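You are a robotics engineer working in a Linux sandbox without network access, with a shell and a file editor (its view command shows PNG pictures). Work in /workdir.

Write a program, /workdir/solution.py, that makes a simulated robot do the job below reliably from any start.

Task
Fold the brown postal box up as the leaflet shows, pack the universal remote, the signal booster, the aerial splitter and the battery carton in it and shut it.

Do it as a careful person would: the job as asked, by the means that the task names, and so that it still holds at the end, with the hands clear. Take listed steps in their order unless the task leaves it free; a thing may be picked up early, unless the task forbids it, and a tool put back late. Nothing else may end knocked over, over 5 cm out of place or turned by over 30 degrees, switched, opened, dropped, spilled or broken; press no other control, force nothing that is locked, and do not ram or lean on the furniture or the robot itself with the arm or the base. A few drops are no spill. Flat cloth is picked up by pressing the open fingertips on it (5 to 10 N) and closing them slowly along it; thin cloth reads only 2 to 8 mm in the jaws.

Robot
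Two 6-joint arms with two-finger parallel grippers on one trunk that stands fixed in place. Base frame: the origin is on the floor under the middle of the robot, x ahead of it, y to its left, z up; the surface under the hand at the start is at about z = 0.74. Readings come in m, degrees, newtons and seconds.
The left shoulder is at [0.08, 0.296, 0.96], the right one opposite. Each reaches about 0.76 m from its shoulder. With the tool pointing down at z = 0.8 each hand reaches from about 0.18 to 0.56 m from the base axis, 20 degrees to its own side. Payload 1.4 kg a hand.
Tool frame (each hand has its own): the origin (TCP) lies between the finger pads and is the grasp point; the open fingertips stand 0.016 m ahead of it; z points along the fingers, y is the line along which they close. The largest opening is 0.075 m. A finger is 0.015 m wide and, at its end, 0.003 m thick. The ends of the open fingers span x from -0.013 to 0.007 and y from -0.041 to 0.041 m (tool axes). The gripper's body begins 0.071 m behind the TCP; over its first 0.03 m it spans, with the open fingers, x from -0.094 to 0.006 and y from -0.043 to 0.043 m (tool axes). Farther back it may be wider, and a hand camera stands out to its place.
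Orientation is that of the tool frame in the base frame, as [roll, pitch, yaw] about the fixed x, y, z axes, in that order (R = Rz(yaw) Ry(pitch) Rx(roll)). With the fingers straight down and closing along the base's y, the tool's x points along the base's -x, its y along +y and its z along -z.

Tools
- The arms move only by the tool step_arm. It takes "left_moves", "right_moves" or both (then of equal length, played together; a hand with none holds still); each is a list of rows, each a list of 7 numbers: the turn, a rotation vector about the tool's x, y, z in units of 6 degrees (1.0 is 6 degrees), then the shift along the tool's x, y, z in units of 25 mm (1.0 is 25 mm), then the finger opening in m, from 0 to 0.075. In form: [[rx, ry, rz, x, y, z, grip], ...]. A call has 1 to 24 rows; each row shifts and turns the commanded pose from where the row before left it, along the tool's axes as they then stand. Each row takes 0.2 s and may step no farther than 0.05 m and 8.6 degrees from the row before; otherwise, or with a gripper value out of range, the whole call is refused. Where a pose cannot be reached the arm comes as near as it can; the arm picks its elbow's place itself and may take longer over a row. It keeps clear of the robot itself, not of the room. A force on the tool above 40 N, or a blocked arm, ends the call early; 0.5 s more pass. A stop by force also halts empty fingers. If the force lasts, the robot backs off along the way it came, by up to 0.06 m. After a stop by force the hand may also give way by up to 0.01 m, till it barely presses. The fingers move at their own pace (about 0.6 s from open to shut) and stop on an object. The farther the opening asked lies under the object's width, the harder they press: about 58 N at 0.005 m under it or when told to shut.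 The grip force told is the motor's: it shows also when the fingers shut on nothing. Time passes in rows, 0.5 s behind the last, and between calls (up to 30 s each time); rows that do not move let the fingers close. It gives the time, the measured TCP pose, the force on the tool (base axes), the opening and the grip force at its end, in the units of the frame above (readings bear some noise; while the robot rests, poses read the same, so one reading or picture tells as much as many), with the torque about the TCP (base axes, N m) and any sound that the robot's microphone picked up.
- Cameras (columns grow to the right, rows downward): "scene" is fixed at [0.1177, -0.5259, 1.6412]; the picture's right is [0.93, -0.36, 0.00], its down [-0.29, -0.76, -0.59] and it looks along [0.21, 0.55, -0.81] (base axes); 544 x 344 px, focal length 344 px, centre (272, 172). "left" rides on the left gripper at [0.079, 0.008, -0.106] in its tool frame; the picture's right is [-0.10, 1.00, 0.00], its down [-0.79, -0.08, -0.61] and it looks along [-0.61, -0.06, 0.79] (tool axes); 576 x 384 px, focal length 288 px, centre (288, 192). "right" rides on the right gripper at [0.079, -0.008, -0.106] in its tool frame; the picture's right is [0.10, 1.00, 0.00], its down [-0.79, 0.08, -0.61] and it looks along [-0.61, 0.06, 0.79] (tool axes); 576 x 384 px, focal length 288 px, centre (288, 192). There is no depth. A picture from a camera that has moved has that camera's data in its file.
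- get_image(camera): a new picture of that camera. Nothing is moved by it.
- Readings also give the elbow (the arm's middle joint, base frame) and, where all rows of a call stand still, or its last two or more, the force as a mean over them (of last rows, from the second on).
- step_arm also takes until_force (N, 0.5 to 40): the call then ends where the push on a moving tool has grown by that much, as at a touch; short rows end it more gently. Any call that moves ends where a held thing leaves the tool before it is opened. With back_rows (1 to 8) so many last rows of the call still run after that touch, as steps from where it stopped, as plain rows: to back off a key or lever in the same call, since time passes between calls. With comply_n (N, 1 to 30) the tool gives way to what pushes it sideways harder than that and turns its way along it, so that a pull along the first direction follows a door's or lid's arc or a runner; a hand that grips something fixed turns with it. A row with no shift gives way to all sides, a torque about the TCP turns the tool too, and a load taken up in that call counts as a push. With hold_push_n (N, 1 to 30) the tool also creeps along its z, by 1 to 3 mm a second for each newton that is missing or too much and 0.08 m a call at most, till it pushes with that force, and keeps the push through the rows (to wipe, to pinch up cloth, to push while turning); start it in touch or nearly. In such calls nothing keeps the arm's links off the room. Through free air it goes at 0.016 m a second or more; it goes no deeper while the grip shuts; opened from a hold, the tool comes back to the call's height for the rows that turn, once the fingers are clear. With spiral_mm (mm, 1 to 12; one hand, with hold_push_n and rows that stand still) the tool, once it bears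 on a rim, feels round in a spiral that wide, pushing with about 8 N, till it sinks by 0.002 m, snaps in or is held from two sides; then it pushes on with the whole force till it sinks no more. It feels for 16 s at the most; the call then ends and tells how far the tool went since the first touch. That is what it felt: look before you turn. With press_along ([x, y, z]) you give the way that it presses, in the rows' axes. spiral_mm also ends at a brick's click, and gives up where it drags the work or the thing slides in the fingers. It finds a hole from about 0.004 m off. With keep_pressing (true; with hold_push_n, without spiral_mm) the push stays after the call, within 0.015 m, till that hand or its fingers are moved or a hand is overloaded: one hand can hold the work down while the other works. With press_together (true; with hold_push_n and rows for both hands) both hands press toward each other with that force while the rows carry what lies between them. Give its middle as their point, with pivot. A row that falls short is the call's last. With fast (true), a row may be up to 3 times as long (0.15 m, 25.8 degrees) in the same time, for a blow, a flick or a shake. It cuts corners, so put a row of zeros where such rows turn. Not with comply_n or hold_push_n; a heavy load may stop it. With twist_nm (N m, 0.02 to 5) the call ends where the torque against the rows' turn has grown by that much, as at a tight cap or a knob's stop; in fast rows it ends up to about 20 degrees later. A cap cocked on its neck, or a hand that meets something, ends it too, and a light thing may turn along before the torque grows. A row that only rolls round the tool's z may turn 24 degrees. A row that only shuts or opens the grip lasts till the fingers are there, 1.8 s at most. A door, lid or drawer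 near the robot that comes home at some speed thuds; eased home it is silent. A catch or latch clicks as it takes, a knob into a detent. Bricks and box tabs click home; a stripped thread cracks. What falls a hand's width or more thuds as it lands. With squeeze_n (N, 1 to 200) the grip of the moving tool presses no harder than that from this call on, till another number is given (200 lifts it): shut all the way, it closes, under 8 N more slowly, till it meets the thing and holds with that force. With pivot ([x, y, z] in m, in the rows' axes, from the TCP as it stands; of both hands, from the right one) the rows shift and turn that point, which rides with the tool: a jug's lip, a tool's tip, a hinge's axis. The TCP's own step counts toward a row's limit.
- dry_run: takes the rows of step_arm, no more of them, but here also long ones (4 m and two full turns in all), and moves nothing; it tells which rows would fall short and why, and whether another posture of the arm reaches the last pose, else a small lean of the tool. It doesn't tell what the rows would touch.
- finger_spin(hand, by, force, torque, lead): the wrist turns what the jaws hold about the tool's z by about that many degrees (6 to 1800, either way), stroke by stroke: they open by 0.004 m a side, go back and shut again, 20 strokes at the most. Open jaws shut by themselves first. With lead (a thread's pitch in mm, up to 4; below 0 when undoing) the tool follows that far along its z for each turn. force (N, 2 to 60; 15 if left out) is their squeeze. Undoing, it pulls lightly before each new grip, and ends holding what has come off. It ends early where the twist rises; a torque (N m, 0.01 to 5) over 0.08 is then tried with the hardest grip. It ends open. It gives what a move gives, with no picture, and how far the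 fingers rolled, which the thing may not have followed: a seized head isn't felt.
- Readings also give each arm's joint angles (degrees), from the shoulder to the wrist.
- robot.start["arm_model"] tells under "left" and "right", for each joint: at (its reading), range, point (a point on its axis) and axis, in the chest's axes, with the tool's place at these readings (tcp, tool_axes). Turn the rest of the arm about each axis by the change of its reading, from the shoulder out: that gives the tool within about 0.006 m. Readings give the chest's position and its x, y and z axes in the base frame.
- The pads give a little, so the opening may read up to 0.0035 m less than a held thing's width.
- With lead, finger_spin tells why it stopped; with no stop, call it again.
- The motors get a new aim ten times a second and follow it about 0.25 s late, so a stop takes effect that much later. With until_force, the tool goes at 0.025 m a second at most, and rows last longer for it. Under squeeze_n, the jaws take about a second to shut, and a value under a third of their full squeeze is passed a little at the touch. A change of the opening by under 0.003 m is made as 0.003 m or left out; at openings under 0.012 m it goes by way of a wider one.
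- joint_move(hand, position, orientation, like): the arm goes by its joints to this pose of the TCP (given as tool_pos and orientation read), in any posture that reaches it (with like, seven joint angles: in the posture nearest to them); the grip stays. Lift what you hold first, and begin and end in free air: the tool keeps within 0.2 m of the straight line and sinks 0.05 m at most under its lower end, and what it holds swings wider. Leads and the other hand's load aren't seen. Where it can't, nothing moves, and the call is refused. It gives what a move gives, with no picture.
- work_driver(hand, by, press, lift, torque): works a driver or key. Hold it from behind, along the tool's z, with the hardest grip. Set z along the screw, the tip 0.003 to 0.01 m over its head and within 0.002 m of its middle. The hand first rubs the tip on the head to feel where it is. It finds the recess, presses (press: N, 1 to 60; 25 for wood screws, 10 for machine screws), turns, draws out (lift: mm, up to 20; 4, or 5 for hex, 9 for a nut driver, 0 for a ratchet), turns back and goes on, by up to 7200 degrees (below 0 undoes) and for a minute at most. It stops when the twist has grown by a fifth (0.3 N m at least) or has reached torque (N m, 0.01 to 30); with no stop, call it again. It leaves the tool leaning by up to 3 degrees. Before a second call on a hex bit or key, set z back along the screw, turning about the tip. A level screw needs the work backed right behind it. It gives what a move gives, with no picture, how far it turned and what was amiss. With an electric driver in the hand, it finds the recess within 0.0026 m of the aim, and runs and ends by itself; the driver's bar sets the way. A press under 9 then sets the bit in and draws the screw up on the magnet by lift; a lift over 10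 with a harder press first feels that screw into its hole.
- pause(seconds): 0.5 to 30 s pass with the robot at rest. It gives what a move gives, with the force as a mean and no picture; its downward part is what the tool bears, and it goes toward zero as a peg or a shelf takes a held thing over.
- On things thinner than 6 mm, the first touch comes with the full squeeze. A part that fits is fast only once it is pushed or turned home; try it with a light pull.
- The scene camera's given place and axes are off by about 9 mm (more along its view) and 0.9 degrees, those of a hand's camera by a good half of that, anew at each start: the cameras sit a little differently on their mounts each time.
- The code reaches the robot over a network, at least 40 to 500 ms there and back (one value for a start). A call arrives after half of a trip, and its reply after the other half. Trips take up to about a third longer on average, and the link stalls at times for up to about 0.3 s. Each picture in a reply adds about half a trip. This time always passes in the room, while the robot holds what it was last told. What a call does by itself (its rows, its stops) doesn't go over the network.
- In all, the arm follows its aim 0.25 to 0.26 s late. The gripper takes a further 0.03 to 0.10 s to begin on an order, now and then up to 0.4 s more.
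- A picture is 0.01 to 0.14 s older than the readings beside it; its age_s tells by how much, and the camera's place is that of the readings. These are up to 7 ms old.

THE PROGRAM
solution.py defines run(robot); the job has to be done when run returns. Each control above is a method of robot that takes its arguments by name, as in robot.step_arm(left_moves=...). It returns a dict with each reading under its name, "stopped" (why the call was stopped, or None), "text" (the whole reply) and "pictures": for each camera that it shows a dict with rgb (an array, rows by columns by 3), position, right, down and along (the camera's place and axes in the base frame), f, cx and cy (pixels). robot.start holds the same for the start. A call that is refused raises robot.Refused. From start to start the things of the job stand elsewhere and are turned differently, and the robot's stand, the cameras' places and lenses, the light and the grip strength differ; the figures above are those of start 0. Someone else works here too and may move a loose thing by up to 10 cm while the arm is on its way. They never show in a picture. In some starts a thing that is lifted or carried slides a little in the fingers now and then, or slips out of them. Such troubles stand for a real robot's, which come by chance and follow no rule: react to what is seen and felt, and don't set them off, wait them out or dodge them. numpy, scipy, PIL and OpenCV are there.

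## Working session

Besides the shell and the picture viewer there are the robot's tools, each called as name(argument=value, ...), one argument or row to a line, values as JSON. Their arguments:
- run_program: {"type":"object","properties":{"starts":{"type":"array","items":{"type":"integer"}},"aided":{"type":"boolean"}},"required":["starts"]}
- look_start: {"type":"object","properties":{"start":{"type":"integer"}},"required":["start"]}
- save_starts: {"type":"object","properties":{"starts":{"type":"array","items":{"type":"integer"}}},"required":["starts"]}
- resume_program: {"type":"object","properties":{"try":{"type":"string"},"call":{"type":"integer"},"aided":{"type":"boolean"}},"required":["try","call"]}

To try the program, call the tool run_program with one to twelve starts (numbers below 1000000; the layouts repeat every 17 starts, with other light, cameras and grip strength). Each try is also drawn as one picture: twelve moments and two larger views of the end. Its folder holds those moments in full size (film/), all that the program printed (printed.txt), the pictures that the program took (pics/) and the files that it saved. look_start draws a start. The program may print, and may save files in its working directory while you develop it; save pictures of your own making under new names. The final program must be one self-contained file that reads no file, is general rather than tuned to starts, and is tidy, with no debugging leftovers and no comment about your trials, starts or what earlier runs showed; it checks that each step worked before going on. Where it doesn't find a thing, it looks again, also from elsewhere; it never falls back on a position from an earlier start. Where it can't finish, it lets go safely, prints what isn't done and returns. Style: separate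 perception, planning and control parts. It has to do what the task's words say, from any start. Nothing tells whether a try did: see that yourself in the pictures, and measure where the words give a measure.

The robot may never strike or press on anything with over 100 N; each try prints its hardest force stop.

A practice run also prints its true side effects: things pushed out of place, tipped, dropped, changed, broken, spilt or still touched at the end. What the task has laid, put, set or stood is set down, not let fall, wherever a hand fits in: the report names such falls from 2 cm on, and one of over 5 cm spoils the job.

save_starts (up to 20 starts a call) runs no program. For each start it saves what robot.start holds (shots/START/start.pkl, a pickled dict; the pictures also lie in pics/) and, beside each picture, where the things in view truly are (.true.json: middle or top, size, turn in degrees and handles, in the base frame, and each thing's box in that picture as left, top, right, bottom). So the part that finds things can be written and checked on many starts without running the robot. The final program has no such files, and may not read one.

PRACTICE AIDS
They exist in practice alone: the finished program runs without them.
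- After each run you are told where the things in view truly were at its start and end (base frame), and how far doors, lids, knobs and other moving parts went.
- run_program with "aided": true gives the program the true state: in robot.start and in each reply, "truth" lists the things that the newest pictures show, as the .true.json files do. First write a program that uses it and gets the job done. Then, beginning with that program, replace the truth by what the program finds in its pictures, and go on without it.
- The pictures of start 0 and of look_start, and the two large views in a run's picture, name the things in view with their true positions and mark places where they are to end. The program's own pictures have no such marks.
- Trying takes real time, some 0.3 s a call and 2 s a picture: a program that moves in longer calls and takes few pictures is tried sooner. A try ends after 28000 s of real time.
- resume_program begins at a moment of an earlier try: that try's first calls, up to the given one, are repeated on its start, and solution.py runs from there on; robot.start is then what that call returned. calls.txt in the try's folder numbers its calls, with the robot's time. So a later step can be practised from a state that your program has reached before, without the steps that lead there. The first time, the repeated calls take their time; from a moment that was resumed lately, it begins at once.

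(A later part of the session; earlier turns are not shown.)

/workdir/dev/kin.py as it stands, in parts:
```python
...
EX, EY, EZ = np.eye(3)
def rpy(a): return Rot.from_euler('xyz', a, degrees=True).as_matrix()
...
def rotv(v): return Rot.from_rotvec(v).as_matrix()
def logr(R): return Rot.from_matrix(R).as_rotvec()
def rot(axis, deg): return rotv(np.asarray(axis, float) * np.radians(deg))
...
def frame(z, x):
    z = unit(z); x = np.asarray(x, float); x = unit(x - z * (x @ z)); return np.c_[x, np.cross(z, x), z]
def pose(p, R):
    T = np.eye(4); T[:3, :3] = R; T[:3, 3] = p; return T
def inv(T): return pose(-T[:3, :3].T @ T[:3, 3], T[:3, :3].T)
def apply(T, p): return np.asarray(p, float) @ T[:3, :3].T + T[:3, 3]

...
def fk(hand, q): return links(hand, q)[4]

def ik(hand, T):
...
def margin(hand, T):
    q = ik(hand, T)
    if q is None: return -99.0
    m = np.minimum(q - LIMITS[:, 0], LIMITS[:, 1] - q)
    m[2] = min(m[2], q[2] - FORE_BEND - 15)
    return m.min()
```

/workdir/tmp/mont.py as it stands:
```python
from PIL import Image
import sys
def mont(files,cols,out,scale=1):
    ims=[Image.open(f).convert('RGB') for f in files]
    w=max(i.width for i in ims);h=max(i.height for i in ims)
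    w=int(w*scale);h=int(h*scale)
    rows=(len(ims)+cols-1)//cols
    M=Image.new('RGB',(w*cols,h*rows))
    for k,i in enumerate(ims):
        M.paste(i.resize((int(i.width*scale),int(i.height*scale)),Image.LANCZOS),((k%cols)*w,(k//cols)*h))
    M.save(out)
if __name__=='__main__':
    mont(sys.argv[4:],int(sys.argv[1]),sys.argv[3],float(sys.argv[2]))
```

```bash
cd /workdir; cat > dev/ctl.py <<'E'
from kin import *
HANDS = ('left', 'right')
OPEN = 0.075

def blend(A, B, t):
    return pose(A[:3, 3] + t * (B[:3, 3] - A[:3, 3]), A[:3, :3] @ rotv(t * logr(A[:3, :3].T @ B[:3, :3])))

def gap(A, B):
    return np.linalg.norm(A[:3, 3] - B[:3, 3]), np.degrees(np.linalg.norm(logr(A[:3, :3].T @ B[:3, :3])))

class Arms:
    def __init__(self, robot):
        self.robot = robot
        self.reading = robot.start
        self.cmd = {h: self.read(h) for h in HANDS}
        self.grip = {h: float(np.clip(self.reading[h + '_opening'], 0, OPEN)) for h in HANDS}
        for h in HANDS:
            if self.grip[h] < 0.006: self.grip[h] = 0.0

    def read(self, h):
        return pose(self.reading[h + '_tool_pos'], rpy(self.reading[h + '_orientation']))
    def joints(self, h): return np.delete(self.reading[h + '_joint angles'], 2)
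    def force(self, h): return np.array(self.reading.get(h + '_mean force', self.reading[h + '_wrist_force']))

    def play(self, paths, grips=None, step=0.03, turn=7.0, rest=0, **opts):
        """paths: {hand: [pose, ...]} all of equal length."""
        grips = grips or {}
        for h in grips:
            paths.setdefault(h, None)
        n = max([len(p) for p in paths.values() if p is not None] + [1])
        paths = {h: p if p is not None else [self.cmd[h]] * n for h, p in paths.items()}
        self.grip.update(grips)
        fine = {h: [self.cmd[h]] for h in paths}
        for i in range(n):
            gaps = [gap(fine[h][-1], paths[h][i]) for h in paths]
            k = max(1, int(np.ceil(max(max(d / step, a / turn) for d, a in gaps))))
            for h in paths:
                A = fine[h][-1]
                fine[h] += [blend(A, paths[h][i], (j + 1) / k) for j in range(k)]
        for h in fine: fine[h] += [fine[h][-1]] * rest
        total = len(next(iter(fine.values()))) - 1
        for a in range(0, total, 24):
            b = min(total, a + 24)
            rows = {}
            for h in fine:
                rows[h + '_moves'] = []
                for A, B in zip(fine[h][a:b], fine[h][a + 1:b + 1]):
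                    D = inv(A) @ B
                    rows[h + '_moves'].append([*map(float, np.degrees(logr(D[:3, :3])) / 6), *map(float, D[:3, 3] / 0.025), self.grip[h]])
            self.reading = self.robot.step_arm(**rows, **opts)
            if self.reading['stopped']:
                for h in fine: self.cmd[h] = self.read(h)
                return self.reading['stopped']
            for h in fine: self.cmd[h] = fine[h][b]
        return None

    def go(self, h, T, grip=None, **kw):
        return self.play({h: T if isinstance(T, list) else [T]}, {} if grip is None else {h: grip}, **kw)

    def swing(self, goals, grips=None):
        """Joint-space move."""
        paths = {}
        for h, T in goals.items():
            q0, q1 = ik(h, self.cmd[h]), ik(h, T)
            paths[h] = (q0, q1)
        n = int(max(1, np.ceil(max(max(np.abs(b - a).max() / 7.0, gap(fk(h, a), fk(h, b))[1] / 7.5, gap(fk(h, a), fk(h, b))[0] / 0.04) for h, (a, b) in paths.items()))))
        return self.play({h: [fk(h, a + (b - a) * (i + 1) / n) for i in range(n)] for h, (a, b) in paths.items()}, grips, step=0.049, turn=8.5)

    def picture(self, cam):
        self.last = self.robot.get_image(camera=cam)
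        return self.last['pictures'][cam]
E
cat > dev/dbg.py <<'E'
import pickle
from kin import *
np.set_printoptions(precision=4,suppress=True,linewidth=200)
LOG=[]
def show(A,tag,hands=('left','right')):
    for h in hands:
        T=A.read(h); C=A.cmd[h]
        print(f"[{A.robot._n}] {tag} {h} t={A.reading['time']} p={T[:3,3]} err={np.round((T[:3,3]-C[:3,3])*1000,1)} aerr={np.round(np.degrees(logr(T[:3,:3]@C[:3,:3].T)),1)} F={A.force(h)} op={A.reading[h+'_opening']} stop={A.reading['stopped']}", A.reading.get('sound',''))
def snap(A,cam,tag=''):
    p=A.picture(cam)
    LOG.append(dict(n=A.robot._n,cam=cam,tag=tag,pic=p,reading={k:v for k,v in A.reading.items() if k!='pictures'},truth=A.last.get('truth')))
    pickle.dump(LOG,open('log.pkl','wb'))
    return p
def truth(A):
    return {t['name'].replace('brown postal box','').strip() or 'box':t for t in getattr(A,'last',A.robot.start).get('truth',[])}
def angles(A,tag=''):
    T=truth(A)
    b=T.get('box',{})
    print(f'[{A.robot._n}]',tag,'box',b.get('centre'),b.get('yaw'),b.get('tilt'),{k:t['now'] for k,t in T.items() if 'now' in t and abs(t['now'])>0.5})
E
cat > solution.py <<'E'
import sys; sys.path.insert(0,'/workdir/dev')
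from ctl import *
from dbg import *
def run(robot):
    A=Arms(robot)
    def down(p,yaw=0,tilt=0): return pose(p,rot(EZ,yaw)@rot(EY,-tilt)@rpy([180,0,180]))
    A.swing({'right':down([0.25,-0.35,0.95]),'left':down([0.25,0.3,0.95])})
    for p,y,t in [([0.25,0.15,0.92],-20,0),([0.3,0.15,0.85],0,0),([0.33,0.04,0.85],0,0),([0.38,0.12,0.82],-60,0),([0.38,0.0,0.82],-60,0),([0.28,0.16,0.82],0,0),([0.25,0.02,0.82],-30,0),([0.36,0.2,0.93],-90,0),([0.3,0.25,0.85],-100,0)]:
        T=down(p,y,t); print(margin('left',T)); A.swing({'left':T}); show(A,'l',['left']); snap(A,'left')
    A.swing({'left':down([0.25,0.35,0.95])})
    for p,y,t in [([0.27,-0.15,0.92],20,0),([0.3,-0.18,0.85],0,0),([0.35,-0.12,0.85],0,0),([0.38,-0.2,0.82],60,0),([0.38,-0.1,0.82],60,0),([0.28,-0.2,0.82],30,0),([0.25,-0.1,0.82],30,0),([0.36,-0.2,0.93],90,0),([0.3,-0.25,0.85],100,0)]:
        T=down(p,y,t); print(margin('right',T)); A.swing({'right':T}); show(A,'r',['right']); snap(A,'right')
    # the right camera looks at the left gripper
    R=frame([0,0.79,-0.61],[0,-0.61,-0.79])
    A.swing({'right':pose([0.33,-0.06,0.93],R)}); show(A,'r',['right'])
    for y,g in [(0,0.075),(0,0),(-45,0),(-90,0),(-90,0.075),(-135,0.075),(70,0)]:
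        T=down([0.33,0.06,0.86],y); print(margin('left',T))
        A.swing({'left':T},{'left':g}); A.play({}, {'left':g}); show(A,'l',['left']); snap(A,'right')
    snap(A,'left')
    snap(A,'scene')
E
python3 - <<'E'
import sys; sys.path.insert(0,'/workdir/dev')
from kin import *
R=frame([0,0.79,-0.61],[0,-0.61,-0.79])
print(ik('right',pose([0.33,-0.06,0.93],R)))
R=frame([0,0.61,-0.79],[0,-0.79,-0.61])
print(ik('right',pose([0.33,-0.08,0.86],R)))
E
```

```text
[ 26.515757     2.19410603 123.15990448  24.61028448  44.9074434
 -50.77336845]
[ 29.50055882  10.57728866 124.53543381  24.06885495  57.86434315
 -54.44196881]
```

```bash
cd /workdir; sed -i 's/down(\[0.33,0.06,0.86\],y)/down([0.33,0.09,0.86],y)/' solution.py
```

```text
(no output)
```

run_program(
  starts=[0],
  aided=true,
)

```text
start 0: the program ran to its end; ended at 70 s after 63 calls; force stops 0; side effects: none; picture: runs/003_start0/film.png
truly, at the start (base frame, m): brown postal box middle [0.321, 0.082, 0.741], turned -177.0 degrees; universal remote middle [0.435, 0.46, 0.749], turned -163.0 degrees; brown postal box inside top [0.321, 0.081, 0.743], turned -177.0 degrees; signal booster middle [0.614, -0.173, 0.751], turned -76.0 degrees; aerial splitter middle [0.363, -0.322, 0.748], turned 140.0 degrees; battery carton middle [0.243, 0.437, 0.748], turned -157.0 degrees; brown postal box inner wall middle [0.312, 0.244, 0.741], turned to -0.0 degrees (shut 90.0, open 0.0); brown postal box wall top middle [0.314, 0.216, 0.741], turned to -0.0 degrees (shut 90.0, open 0.0); brown postal box lid flap middle [0.337, -0.221, 0.741], turned to 0.0 degrees (shut 90.0, open 0.0); brown postal box front wall middle [0.315, 0.188, 0.741], turned to -0.0 degrees (shut 90.0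, open 0.0); brown postal box left front ear middle [0.441, 0.196, 0.741], turned to -0.0 degrees (shut 90.0, open 0.0); brown postal box right front ear middle [0.189, 0.183, 0.741], turned to -0.0 degrees (shut 90.0, open 0.0); brown postal box left side middle [0.447, 0.089, 0.741], turned to 0.0 degrees (shut 90.0, open 0.0); brown postal box right side middle [0.195, 0.075, 0.741], turned to 0.0 degrees (shut 90.0, open 0.0); brown postal box right lid wing middle [0.217, -0.134, 0.741], turned to 0.0 degrees (shut 90.0, open 0.0); brown postal box lid middle [0.332, -0.125, 0.741], turned to 0.0 degrees (shut 90.0, open 0.0)
truly, at the end (base frame, m): brown postal box middle [0.321, 0.082, 0.741], turned -177.0 degrees; universal remote middle [0.435, 0.46, 0.749], turned -163.0 degrees; brown postal box inside top [0.321, 0.081, 0.743], turned -177.0 degrees; signal booster middle [0.614, -0.173, 0.751], turned -76.0 degrees; aerial splitter middle [0.363, -0.322, 0.748], turned 140.0 degrees; battery carton middle [0.243, 0.437, 0.748], turned -157.0 degrees; brown postal box front wall middle [0.315, 0.188, 0.741], turned to -0.0 degrees (shut 90.0, open 0.0); brown postal box back wall middle [0.327, -0.024, 0.741], turned to -0.0 degrees (shut 90.0, open 0.0); brown postal box left side middle [0.447, 0.089, 0.741], turned to 0.0 degrees (shut 90.0, open 0.0); brown postal box wall top middle [0.314, 0.216, 0.741], turned to -0.0 degrees (shut 90.0, open 0.0); brown postal box right side middle [0.195, 0.075, 0.741], turned to 0.0 degrees (shut 90.0, open 0.0); brown postal box inner wall middle [0.312, 0.244, 0.741], turned to -0.0 degrees (shut 90.0, open 0.0); brown postal box lid middle [0.332, -0.125, 0.741], turned to 0.0 degrees (shut 90.0, open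 0.0); brown postal box left front ear middle [0.441, 0.196, 0.741], turned to -0.0 degrees (shut 90.0, open 0.0); brown postal box left back ear middle [0.452, -0.017, 0.741], turned to 0.0 degrees (shut 90.0, open 0.0); brown postal box right front ear middle [0.189, 0.183, 0.741], turned to -0.0 degrees (shut 90.0, open 0.0)
truly, parts that move: brown postal box inner wall turns from 90 (shut) to 0 (open) degrees: -0 at the start, -0 to -0 on the way, -0 at the end; brown postal box wall top turns from 90 (shut) to 0 (open) degrees: -0 at the start, -0 to -0 on the way, -0 at the end; brown postal box lid flap turns from 90 (shut) to 0 (open) degrees: 0 at the start, 0 to 0 on the way, 0 at the end; brown postal box front wall turns from 90 (shut) to 0 (open) degrees: -0 at the start, -0 to -0 on the way, -0 at the end; brown postal box left front ear turns from 90 (shut) to 0 (open) degrees: -0 at the start, -0 to -0 on the way, -0 at the end; brown postal box right front ear turns from 90 (shut) to 0 (open) degrees: -0 at the start, -0 to -0 on the way, -0 at the end; brown postal box left side turns from 90 (shut) to 0 (open) degrees: 0 at the start, 0 to 0 on the way, 0 at the end; brown postal box right side turns from 90 (shut) to 0 (open) degrees: 0 at the start, 0 to 0 on the way, 0 at the end
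=0.0752 stop=None 
25.649691261389805
[22] r right t=26.4 p=[ 0.2686 -0.152   0.921 ] err=[-1.4 -2.   1. ] aerr=[0.1 0.4 1. ] F=[-2.6 -2.6 -0.6] op=0.0752 stop=None 
41.18312817028014
[24] r right t=27.8 p=[ 0.2956 -0.1834  0.8525] err=[-4.4 -3.4  2.5] aerr=[-0.2  0.8  1.1] F=[-0.7  0.1  0.9] op=0.0752 stop=None 
35.113646397470106
[26] r right t=29.2 p=[ 0.3518 -0.12    0.8496] err=[ 1.8 -0.  -0.4] aerr=[ 0.7 -0.9  0.9] F=[-3.  -1.5 -0.5] op=0.0752 stop=None 
42.240203886997165
[28] r right t=32.0 p=[ 0.3785 -0.1987  0.8215] err=[-1.5  1.3  1.5] aerr=[-0.1  0.4 -1.6] F=[-0.5 -0.2  1.2] op=0.0752 stop=None 
36.02817895202044
[30] r right t=33.5 p=[ 0.3816 -0.0989  0.8212] err=[1.6 1.1 1.2] aerr=[ 0.4 -0.3  0.8] F=[-2.5 -2.5  0.6] op=0.0752 stop=None 
47.95165011399533
[32] r right t=35.5 p=[ 0.2767 -0.2013  0.8206] err=[-3.3 -1.3  0.6] aerr=[-0.4  1.1  1.2] F=[ 2.6  1.5 -0.7] op=0.0752 stop=None 
47.17267982420228
[34] r right t=36.9 p=[ 0.2515 -0.1004  0.82  ] err=[ 1.5 -0.4 -0. ] aerr=[ 0.7 -0.3  1.6] F=[-1.8 -1.6  1.1] op=0.0752 stop=None 
22.03321517288228
[36] r right t=40.1 p=[ 0.3612 -0.1992  0.9282] err=[ 1.2  0.8 -1.8] aerr=[ 0.2 -0.3 -1.5] F=[ 0.5  1.  -1.5] op=0.0752 stop=None 
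39.883786276726084
[38] r right t=42.0 p=[ 0.2942 -0.2513  0.8496] err=[-5.8 -1.3 -0.4] aerr=[-0.7  1.5 -1. ] F=[ 2.1  1.7 -0.5] op=0.0752 stop=None 
[40] r right t=44.4 p=[ 0.3293 -0.0646  0.9244] err=[-0.7 -4.6 -5.6] aerr=[-2.  -0.3  0. ] F=[ 0.3 -0.6 -1.5] op=0.0752 stop=None 
33.28504806935797
[42] l left t=47.4 p=[0.328  0.0905 0.8605] err=[-2.   0.5  0.5] aerr=[-0.3  0.3 -0.3] F=[-3.6  2.6  0.3] op=0.0752 stop=None 
33.28504806935797
[45] l left t=49.8 p=[0.3292 0.0892 0.8605] err=[-0.8 -0.8  0.5] aerr=[-0.1  0.1 -0.3] F=[-0.78  0.7   0.41] op=0.0 stop=None 
32.407888103561675
[48] l left t=52.9 p=[0.3297 0.0887 0.8603] err=[-0.3 -1.3  0.3] aerr=[-0.3 -0.1  0.4] F=[0.2  0.05 0.41] op=0.0 stop=None 
34.01703594732413
[51] l left t=55.8 p=[0.3286 0.0904 0.8586] err=[-1.4  0.4 -1.4] aerr=[0.2 0.5 0.6] F=[ 3.15 -2.38 -0.63] op=0.0 stop=None 
34.01703594732413
[54] l left t=58.0 p=[0.3286 0.0902 0.8586] err=[-1.4  0.2 -1.4] aerr=[0.2 0.5 0.3] F=[ 0.89 -1.13 -0.77] op=0.0748 stop=None 
28.265635265917098
[57] l left t=61.1 p=[0.3277 0.0911 0.859 ] err=[-2.3  1.1 -1. ] aerr=[0.2 0.5 0.5] F=[ 2.31 -1.95 -0.5 ] op=0.0748 stop=None 
17.38867110384676
[61] l left t=69.1 p=[0.3279 0.0904 0.8597] err=[-2.1  0.4 -0.3] aerr=[ 0.2  0.5 -0.4] F=[ 2.97 -1.82 -0.71] op=0.0 stop=None
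```

```bash
cd /workdir; ls runs/003_start0/pics/*.png | tr '\n' ' '; F=$(ls runs/003_start0/pics/*_right.png | tail -7); python3 - $F <<'E'
import sys
from PIL import Image
M=Image.new('RGB',(1600,1200))
for k,f in enumerate(sys.argv[1:]):
    im=Image.open(f).rotate(180).crop((200,30,400,330)).point(lambda v:255*(v/255)**0.55)
    M.paste(im.resize((400,600),Image.BICUBIC),((k%4)*400,(k//4)*600))
M.save('tmp/a.png')
E
```

```text
runs/003_start0/pics/000_left.png runs/003_start0/pics/000_right.png runs/003_start0/pics/000_scene.png runs/003_start0/pics/003_left.png runs/003_start0/pics/006_left.png runs/003_start0/pics/008_left.png runs/003_start0/pics/010_left.png runs/003_start0/pics/013_left.png runs/003_start0/pics/015_left.png runs/003_start0/pics/017_left.png runs/003_start0/pics/020_left.png runs/003_start0/pics/022_left.png runs/003_start0/pics/026_right.png runs/003_start0/pics/028_right.png runs/003_start0/pics/030_right.png runs/003_start0/pics/033_right.png runs/003_start0/pics/035_right.png runs/003_start0/pics/037_right.png runs/003_start0/pics/039_right.png runs/003_start0/pics/042_right.png runs/003_start0/pics/044_right.png runs/003_start0/pics/050_right.png runs/003_start0/pics/053_right.png runs/003_start0/pics/057_right.png runs/003_start0/pics/060_right.png runs/003_start0/pics/064_right.png runs/003_start0/pics/067_right.png runs/003_start0/pics/072_right.png runs/003_start0/pics/073_left.png runs/003_start0/pics/074_scene.png 
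```

View /workdir/tmp/a.png

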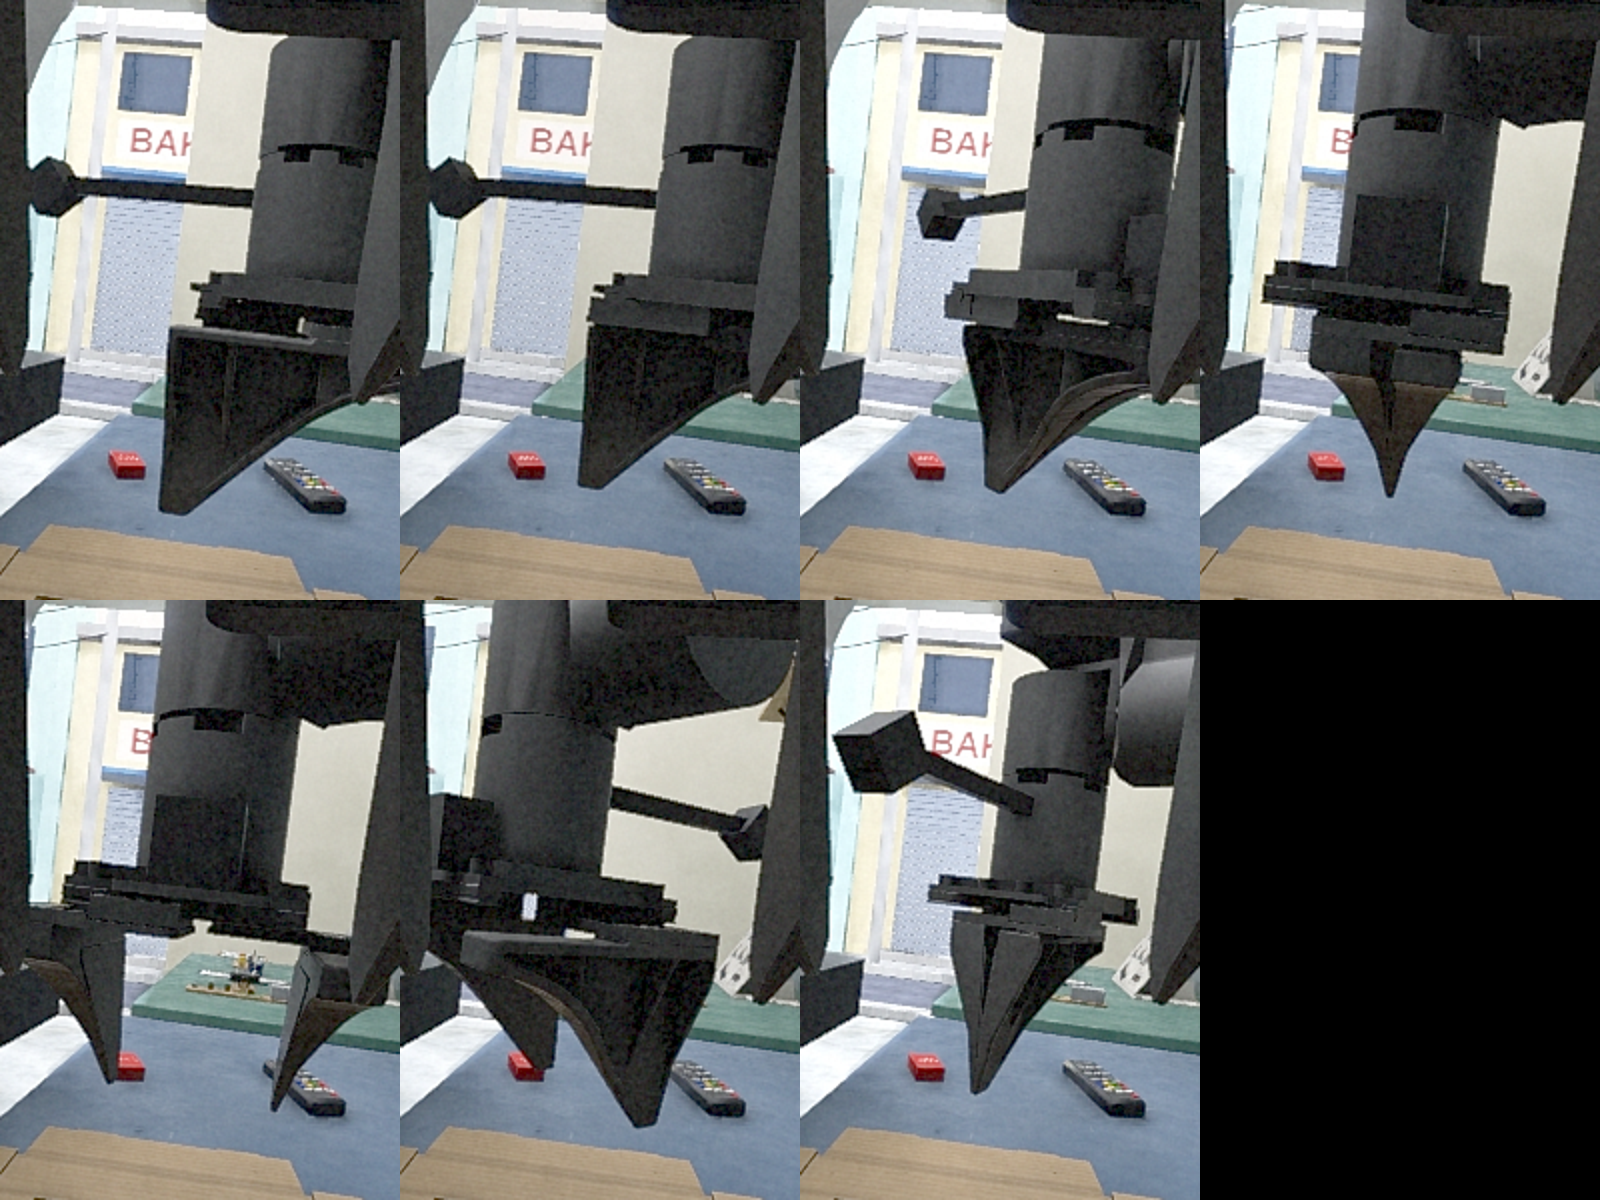

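```bash
cd /workdir; cat > tmp/fing.py <<'E'
import sys; sys.path.insert(0,'/workdir/dev')
from kin import *
import pickle, cv2
L=pickle.load(open('runs/003_start0/log.pkl','rb'))
def proj(p,X):
    d=X-p['position']; z=d@p['along']
    return np.stack([p['cx']+p['f']*(d@p['right'])/z-0.5,p['cy']+p['f']*(d@p['down'])/z-0.5],-1)
out=[]
for k,ax in [(19,0),(21,1)]:
    e=L[k]; T=pose(e['reading']['left_tool_pos'],rpy(e['reading']['left_orientation']))
    a,b=np.meshgrid(np.arange(-110,100,0.25),np.arange(-190,40,0.25))
    P=np.zeros(a.shape+(3,)); P[...,ax]=a/1000; P[...,2]=b/1000
    uv=proj(e['pic'],apply(T,P)).astype(np.float32)
    im=cv2.remap(e['pic']['rgb'],uv[...,0],uv[...,1],cv2.INTER_CUBIC)
    im=(255*(im/255.)**0.55).astype(np.uint8).copy()
    for g in range(-190,100,10):
        c=(255,0,0) if g==0 else (0,255,0)
        if g%20==0:
            x=(g+110)*4; y=(g+190)*4
            o=im.copy(); cv2.line(o,(x,0),(x,2000),c,1); cv2.line(o,(0,y),(2000,y),c,1); im=cv2.addWeighted(o,.4,im,.6,0)
            cv2.putText(im,str(g),(x,12),0,.4,(255,255,0)); cv2.putText(im,str(g),(0,y),0,.4,(255,255,0))
    out.append(im)
cv2.imwrite('tmp/a.png',np.hstack(out)[...,::-1])
E
python3 tmp/fing.py; python3 tmp/mont.py 3 0.9 tmp/b.png runs/003_start0/pics/{003,008,010,020}_left.png runs/003_start0/pics/{026,042}_right.png
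```

```text
(no output)
```

View /workdir/tmp/a.png

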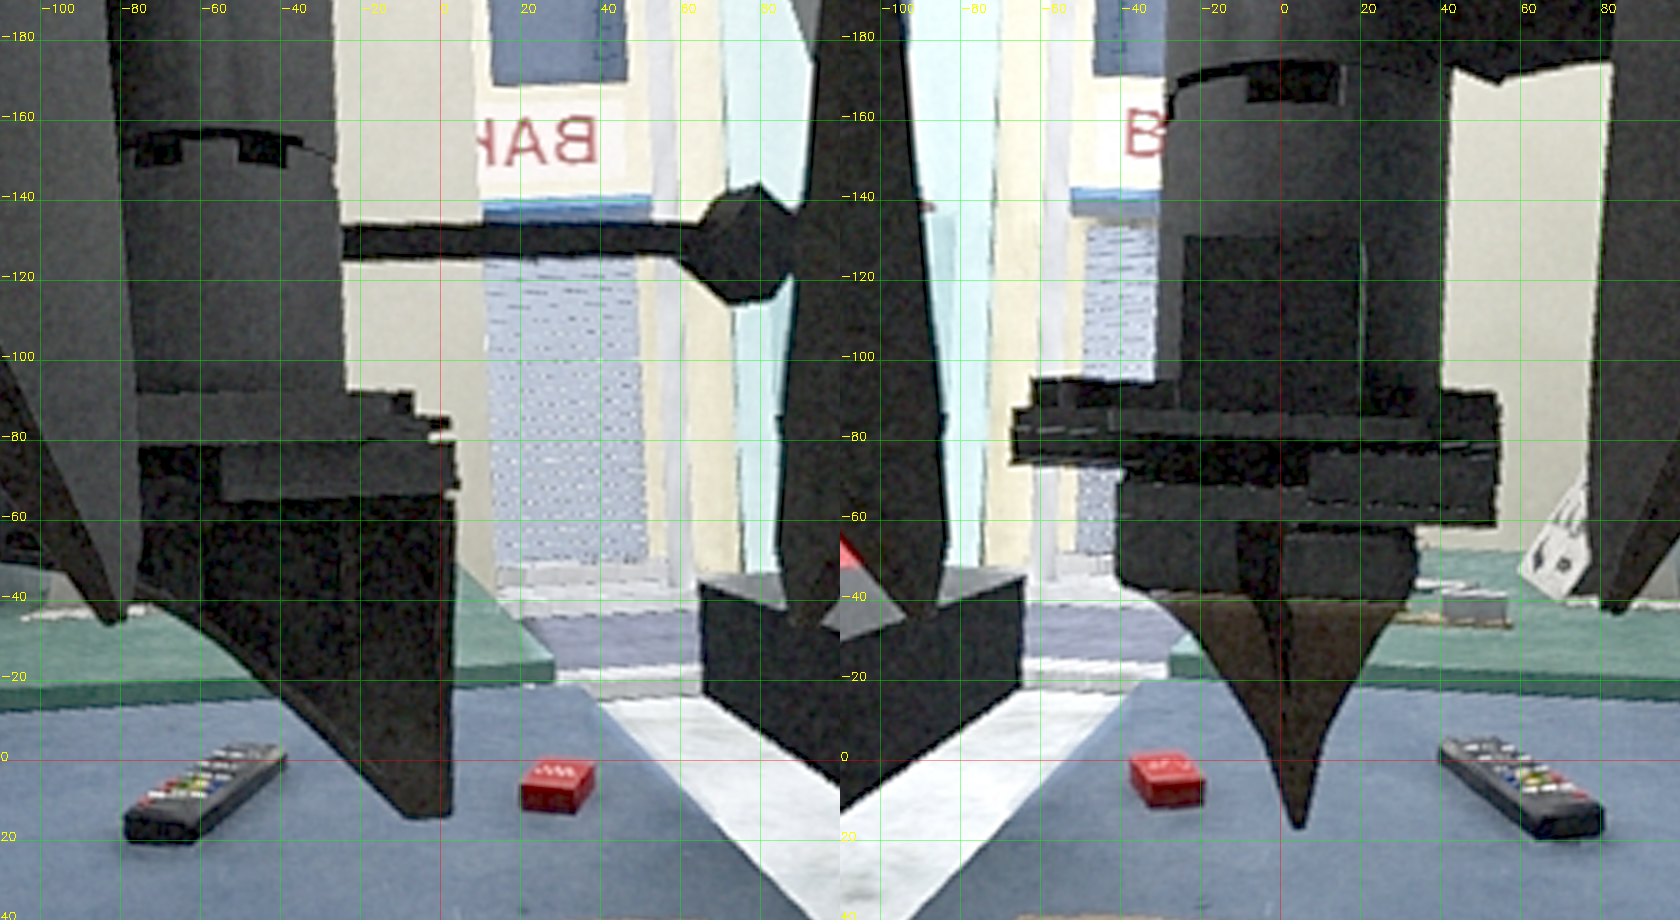

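View /workdir/tmp/b.png

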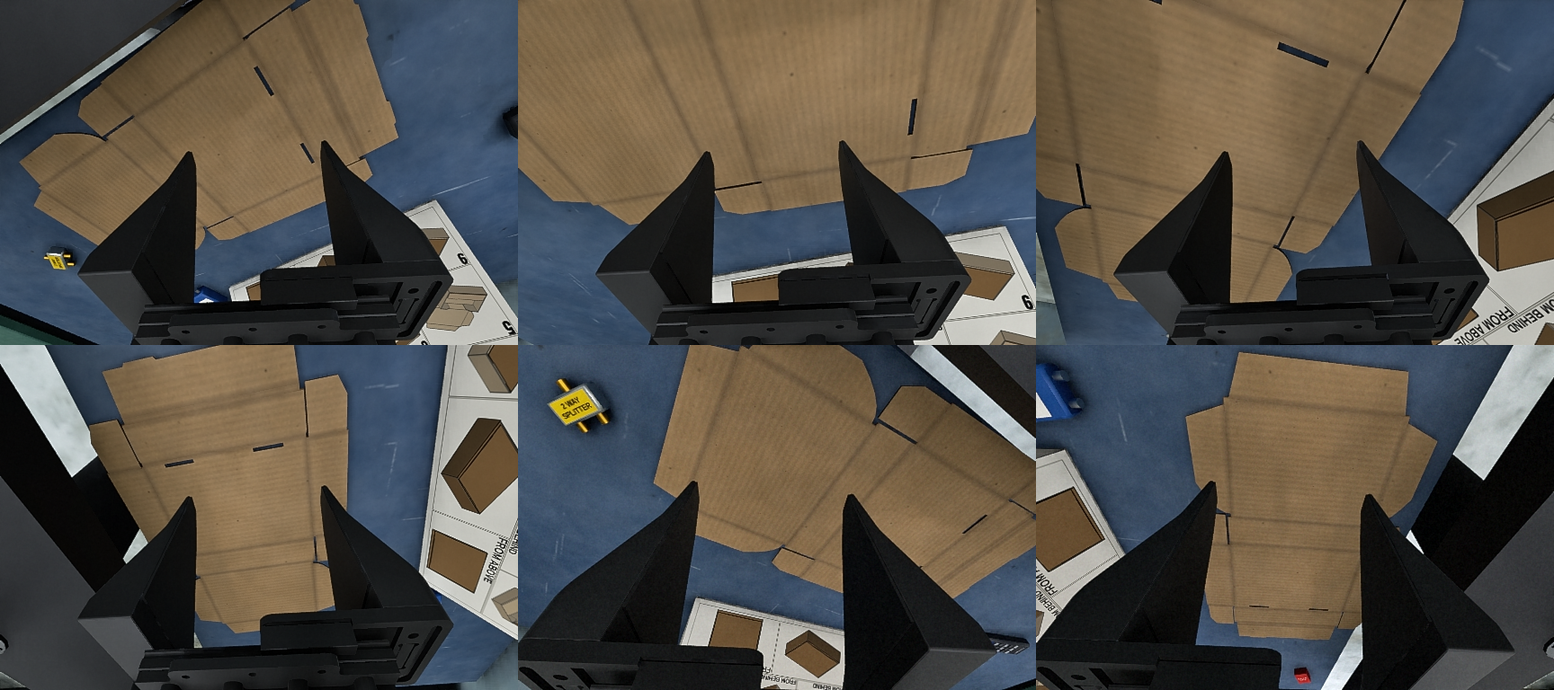

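```bash
cd /workdir
cat > tmp/ortho.py <<'E'
import sys; sys.path.insert(0,'/workdir/dev')
from kin import *
import pickle, cv2
L=pickle.load(open('runs/003_start0/log.pkl','rb'))
def proj(p,X):
    d=X-p['position']; z=d@p['along']
    return np.stack([p['cx']+p['f']*(d@p['right'])/z-0.5,p['cy']+p['f']*(d@p['down'])/z-0.5],-1)
B=pose([0.321,0.082,0.743],rot(EZ,-177))
out=[]
for k in [0,7,9,16]:
    e=L[k]
    a,b=np.meshgrid(np.arange(-200,200,1.),np.arange(-240,380,1.))
    P=np.stack([a/1000,b/1000,0*a],-1)
    uv=proj(e['pic'],apply(B,P)).astype(np.float32)
    im=cv2.remap(e['pic']['rgb'],uv[...,0],uv[...,1],cv2.INTER_CUBIC)
    for g in range(-200,400,50):
        x=g+200;y=g+240
        o=im.copy(); cv2.line(o,(x,0),(x,2000),(0,255,0),1); cv2.line(o,(0,y),(2000,y),(0,255,0),1); im=cv2.addWeighted(o,.3,im,.7,0)
        cv2.putText(im,str(g),(x,12),0,.4,(255,255,0)); cv2.putText(im,str(g),(0,y),0,.4,(255,255,0))
    out.append(im)
cv2.imwrite('tmp/a.png',np.hstack(out)[...,::-1])
E
python3 tmp/ortho.py
```

```text
(no output)
```

View /workdir/tmp/a.png

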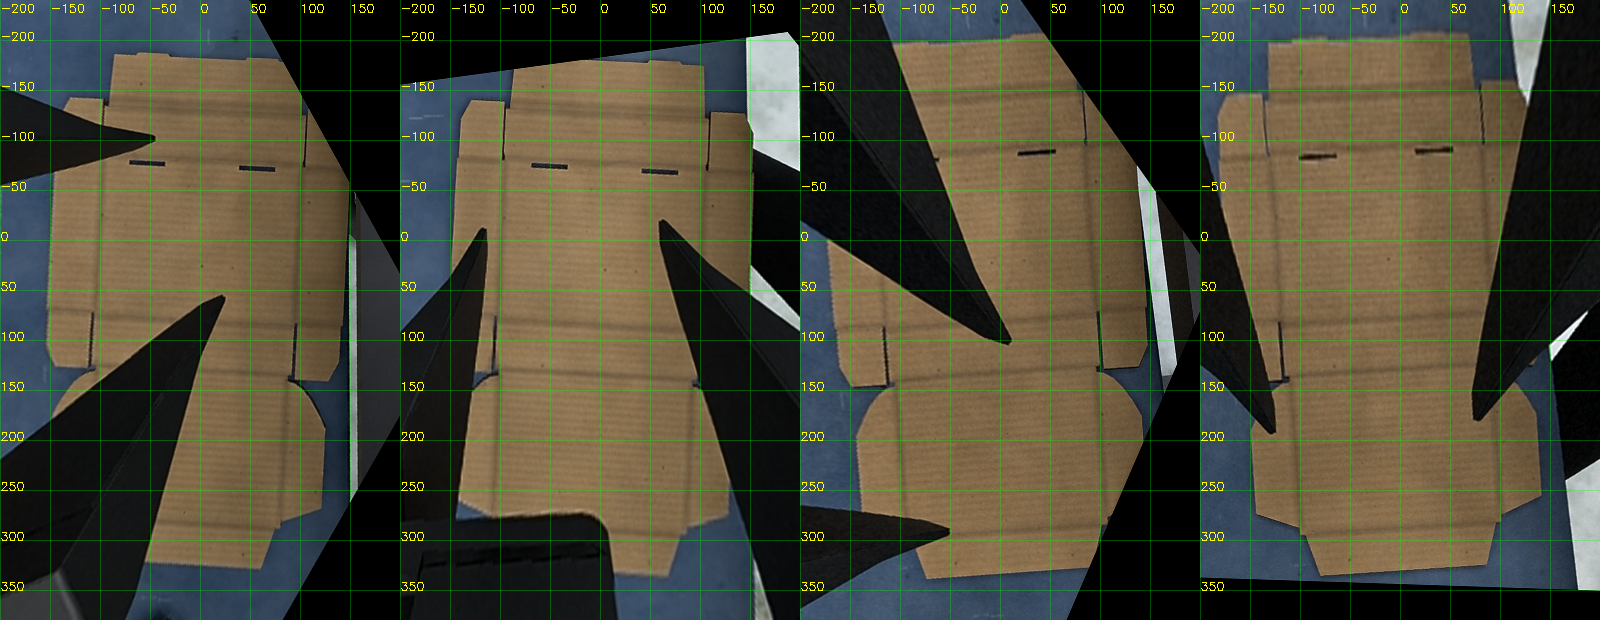

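```bash
cd /workdir; cat > tmp/fit0.py <<'E'
import sys; sys.path.insert(0,'/workdir/dev')
from kin import *
import pickle, cv2
from scipy.ndimage import map_coordinates
from scipy.optimize import least_squares
np.set_printoptions(precision=4,suppress=True,linewidth=200)
L=pickle.load(open('runs/003_start0/log.pkl','rb'))[:18]
def camT(p): 
    R=np.c_[p['right'],p['down'],p['along']]; U,_,V=np.linalg.svd(R); return pose(p['position'],U@V)
def proj(p,C,X):
    d=apply(inv(C),X); return d[...,:2]/d[...,2:]*p['f']+[p['cx']-0.5,p['cy']-0.5]
half=np.array([(0,-184),(39,-184),(39,-186.5),(71,-186.5),(71,-184),(97,-184),(97,-137),(101,-137),(101,-130),(104,-130),(104,-136),(138,-136),(150,-118),(150.5,0),(150,117),(138,133),(104,133),(97,134),(112,142),(128,160),(137,185),(137,267),(97,281),(93,283.5),(80,325),(0,325)])/1000
poly=np.vstack([half,(half*[-1,1])[::-1][1:-1]])
def samples(poly,step=0.005):
    P=[];N=[]
    for a,b in zip(poly,np.roll(poly,-1,0)):
        l=np.linalg.norm(b-a)
        if l<0.012: continue
        t=(b-a)/l
        for s in np.arange(0.004,l-0.003,step): P.append(a+t*s);N.append([t[1],-t[0]])
    return np.array(P),np.array(N)
def edges(p,C,P,N,rng):
    cam=C[:3,3]
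    facing=((cam[:2]-P)*N).sum(1)>0
    X=np.c_[P,np.where(facing,0.0,0.003)]
    T3=np.c_[-N[:,1],N[:,0],0*N[:,0]]
    u=proj(p,C,X); t=proj(p,C,X+1e-4*T3)-u; t/=np.linalg.norm(t,axis=1)[:,None]
    n=np.c_[t[:,1],-t[:,0]]; n*=np.sign((n*(proj(p,C,X+1e-4*np.c_[N,0*N[:,0]])-u)).sum(1))[:,None]
    s=np.arange(-rng-3,rng+3.01,0.5)
    Q=u[:,None]+n[:,None]*s[None,:,None]
    im=p['rgb'].astype(np.float32)
    c=np.stack([map_coordinates(im[...,k],[Q[...,1],Q[...,0]],order=1,cval=0) for k in range(3)],-1)
    b=(c[...,0]-c[...,2])
    ins,outs=b[:,:-12],b[:,12:]
    g=(b[:,4:-8]-b[:,8:-4])*((ins>20)&(outs<-10))
    k=g.argmax(1); i=np.arange(len(k)); ok=(g[i,k]>15)&(k>0)&(k<g.shape[1]-1)&(apply(inv(C),X)[:,2]>0.05)
    k=np.clip(k,1,g.shape[1]-2); d=0.5*(g[i,k-1]-g[i,k+1])/np.minimum(g[i,k-1]-2*g[i,k]+g[i,k+1],-1e-3)
    off=s[6:-6][k]+0.5*np.clip(d,-1,1)
    return X[ok],n[ok],(u+n*off[:,None])[ok],ok
B=pose([0.321,0.082,0.74],rot(EZ,-177))
P,N=samples(poly)
def fit(p,C0,P,N):
    C=C0; x=np.zeros(6)
    for rng in [30,20,10,5,3,3]:
        X,n,q,ok=edges(p,C,P,N,rng)
        def f(x):
            C=C0@pose(x[:3],rotv(x[3:])); return np.r_[((proj(p,C,X)-q)*n).sum(1),x[:3]/0.015,x[3:]/0.06]
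        r=least_squares(f,x,loss='soft_l1',f_scale=rng/6);x=r.x
        C=C0@pose(x[:3],rotv(x[3:]))
    return C,x,np.std(r.fun[:-6]),len(X)
if __name__=='__main__':
    acc=0;w=0
    a,b=np.meshgrid(np.arange(-170,170,.4),np.arange(-200,340,.4))
    for e in L:
        p=e['pic']; C,x,s,n=fit(p,inv(B)@camT(p),P,N); e['C']=C
        print(e['cam'],x[:3]*1000,np.degrees(x[3:]),s,n)
        for sx in (1,-1):
            X=np.stack([sx*a/1000,b/1000,0*a+0.003],-1)
            uv=proj(p,C,X).astype(np.float32)
            im=cv2.remap(p['rgb'],uv[...,0],uv[...,1],cv2.INTER_CUBIC).astype(np.float32)
            m=cv2.dilate((p['rgb'].max(2)<60).astype(np.uint8),np.ones((5,5),np.uint8)); m=cv2.morphologyEx(m,cv2.MORPH_OPEN,np.ones((13,13),np.uint8))
            ww=cv2.remap((1-m).astype(np.float32),uv[...,0],uv[...,1],cv2.INTER_LINEAR)*(apply(inv(C),X)[...,2]>0.05)/np.linalg.norm(X-C[:3,3],axis=-1)**6*(n>60)
            acc=acc+im*ww[...,None];w=w+ww
    im=(acc/np.maximum(w,1e-6)[...,None]).clip(0,255).astype(np.uint8)
    im=im[:,425:]
    im=cv2.resize(im,None,fx=2,fy=2,interpolation=cv2.INTER_CUBIC)
    o=im.copy()
    for g in range(-200,340,10):
        cv2.line(o,(g*5,0),(g*5,4000),(0,255,0),1);cv2.line(o,(0,(g+200)*5),(4000,(g+200)*5),(0,255,0),1)
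    im=cv2.addWeighted(o,.25,im,.75,0)
    for g in range(-200,340,20):
        cv2.putText(im,str(g),(0,(g+200)*5),0,.45,(255,255,0))
        for y in (12,1362): cv2.putText(im,str(g),(g*5,y),0,.45,(255,255,0))
    cv2.imwrite('tmp/a.png',np.hstack([im[:1350],im[1350:2700]])[...,::-1])
    pickle.dump(L,open('tmp/fit0.pkl','wb'))
E
python3 tmp/fit0.py
```

```text
left [ 4.797  -2.1737 -3.9735] [-0.3848 -1.2536  2.5621] 0.8578513074281524 192
left [ 6.8021 -7.0985 -6.0846] [-1.3678 -1.81    2.8849] 0.6624934100271621 93
left [ 13.6267 -10.8534  -2.0352] [-2.2741 -2.7743  2.8961] 0.707721904756335 89
left [10.4696  1.4243 -1.2921] [ 0.271  -1.8436  2.6599] 0.9162152597678102 125
left [ 8.1794 -1.6231 -2.7084] [-0.0107 -1.2507  3.0241] 0.9378848922828165 108
left [ 9.2882 -9.9028 -2.7151] [-1.8756 -2.1627  3.2968] 0.38205419309591643 86
left [ 7.7302 -2.1324 -3.3049] [-0.3385 -1.21    2.6407] 1.0433307546965223 111
left [ 8.5599  4.7847 -4.5138] [ 0.7611 -1.3559  2.2925] 0.8279000759063319 127
left [ 8.2423  3.8817 -5.9524] [ 0.8484 -1.4295  2.6039] 0.8504852182692979 123
right [-3.9461  1.1495 11.9742] [ 0.3713  2.0411 -3.4355] 0.6797197579401061 175
right [-5.3376  1.4113 12.1734] [ 0.5265  2.2128 -3.3279] 0.48208584427734835 92
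right [ 1.9177 10.245  12.5492] [ 2.2561  0.9603 -2.8914] 0.44713300687404806 90
right [-5.2428  1.2665 12.6457] [ 0.3432  2.6575 -2.8735] 0.6529181042673459 145
right [2.2668 4.6711 4.2837] [ 1.4774  1.1322 -2.9442] 0.6807527293030831 111
right [-5.7001 -0.0883 13.5183] [ 0.2902  2.5121 -3.3969] 0.7047453335341085 135
right [-4.4987  0.7305 13.1323] [ 0.1034  1.9968 -3.6241] 0.8245798511908146 136
right [-6.0706 -0.7835 14.9049] [ 0.0956  2.6225 -2.7409] 0.47711513489778423 167
right [-7.5938 -2.412  13.9864] [-0.497   2.9912 -2.7918] 0.5456161979385009 150
```

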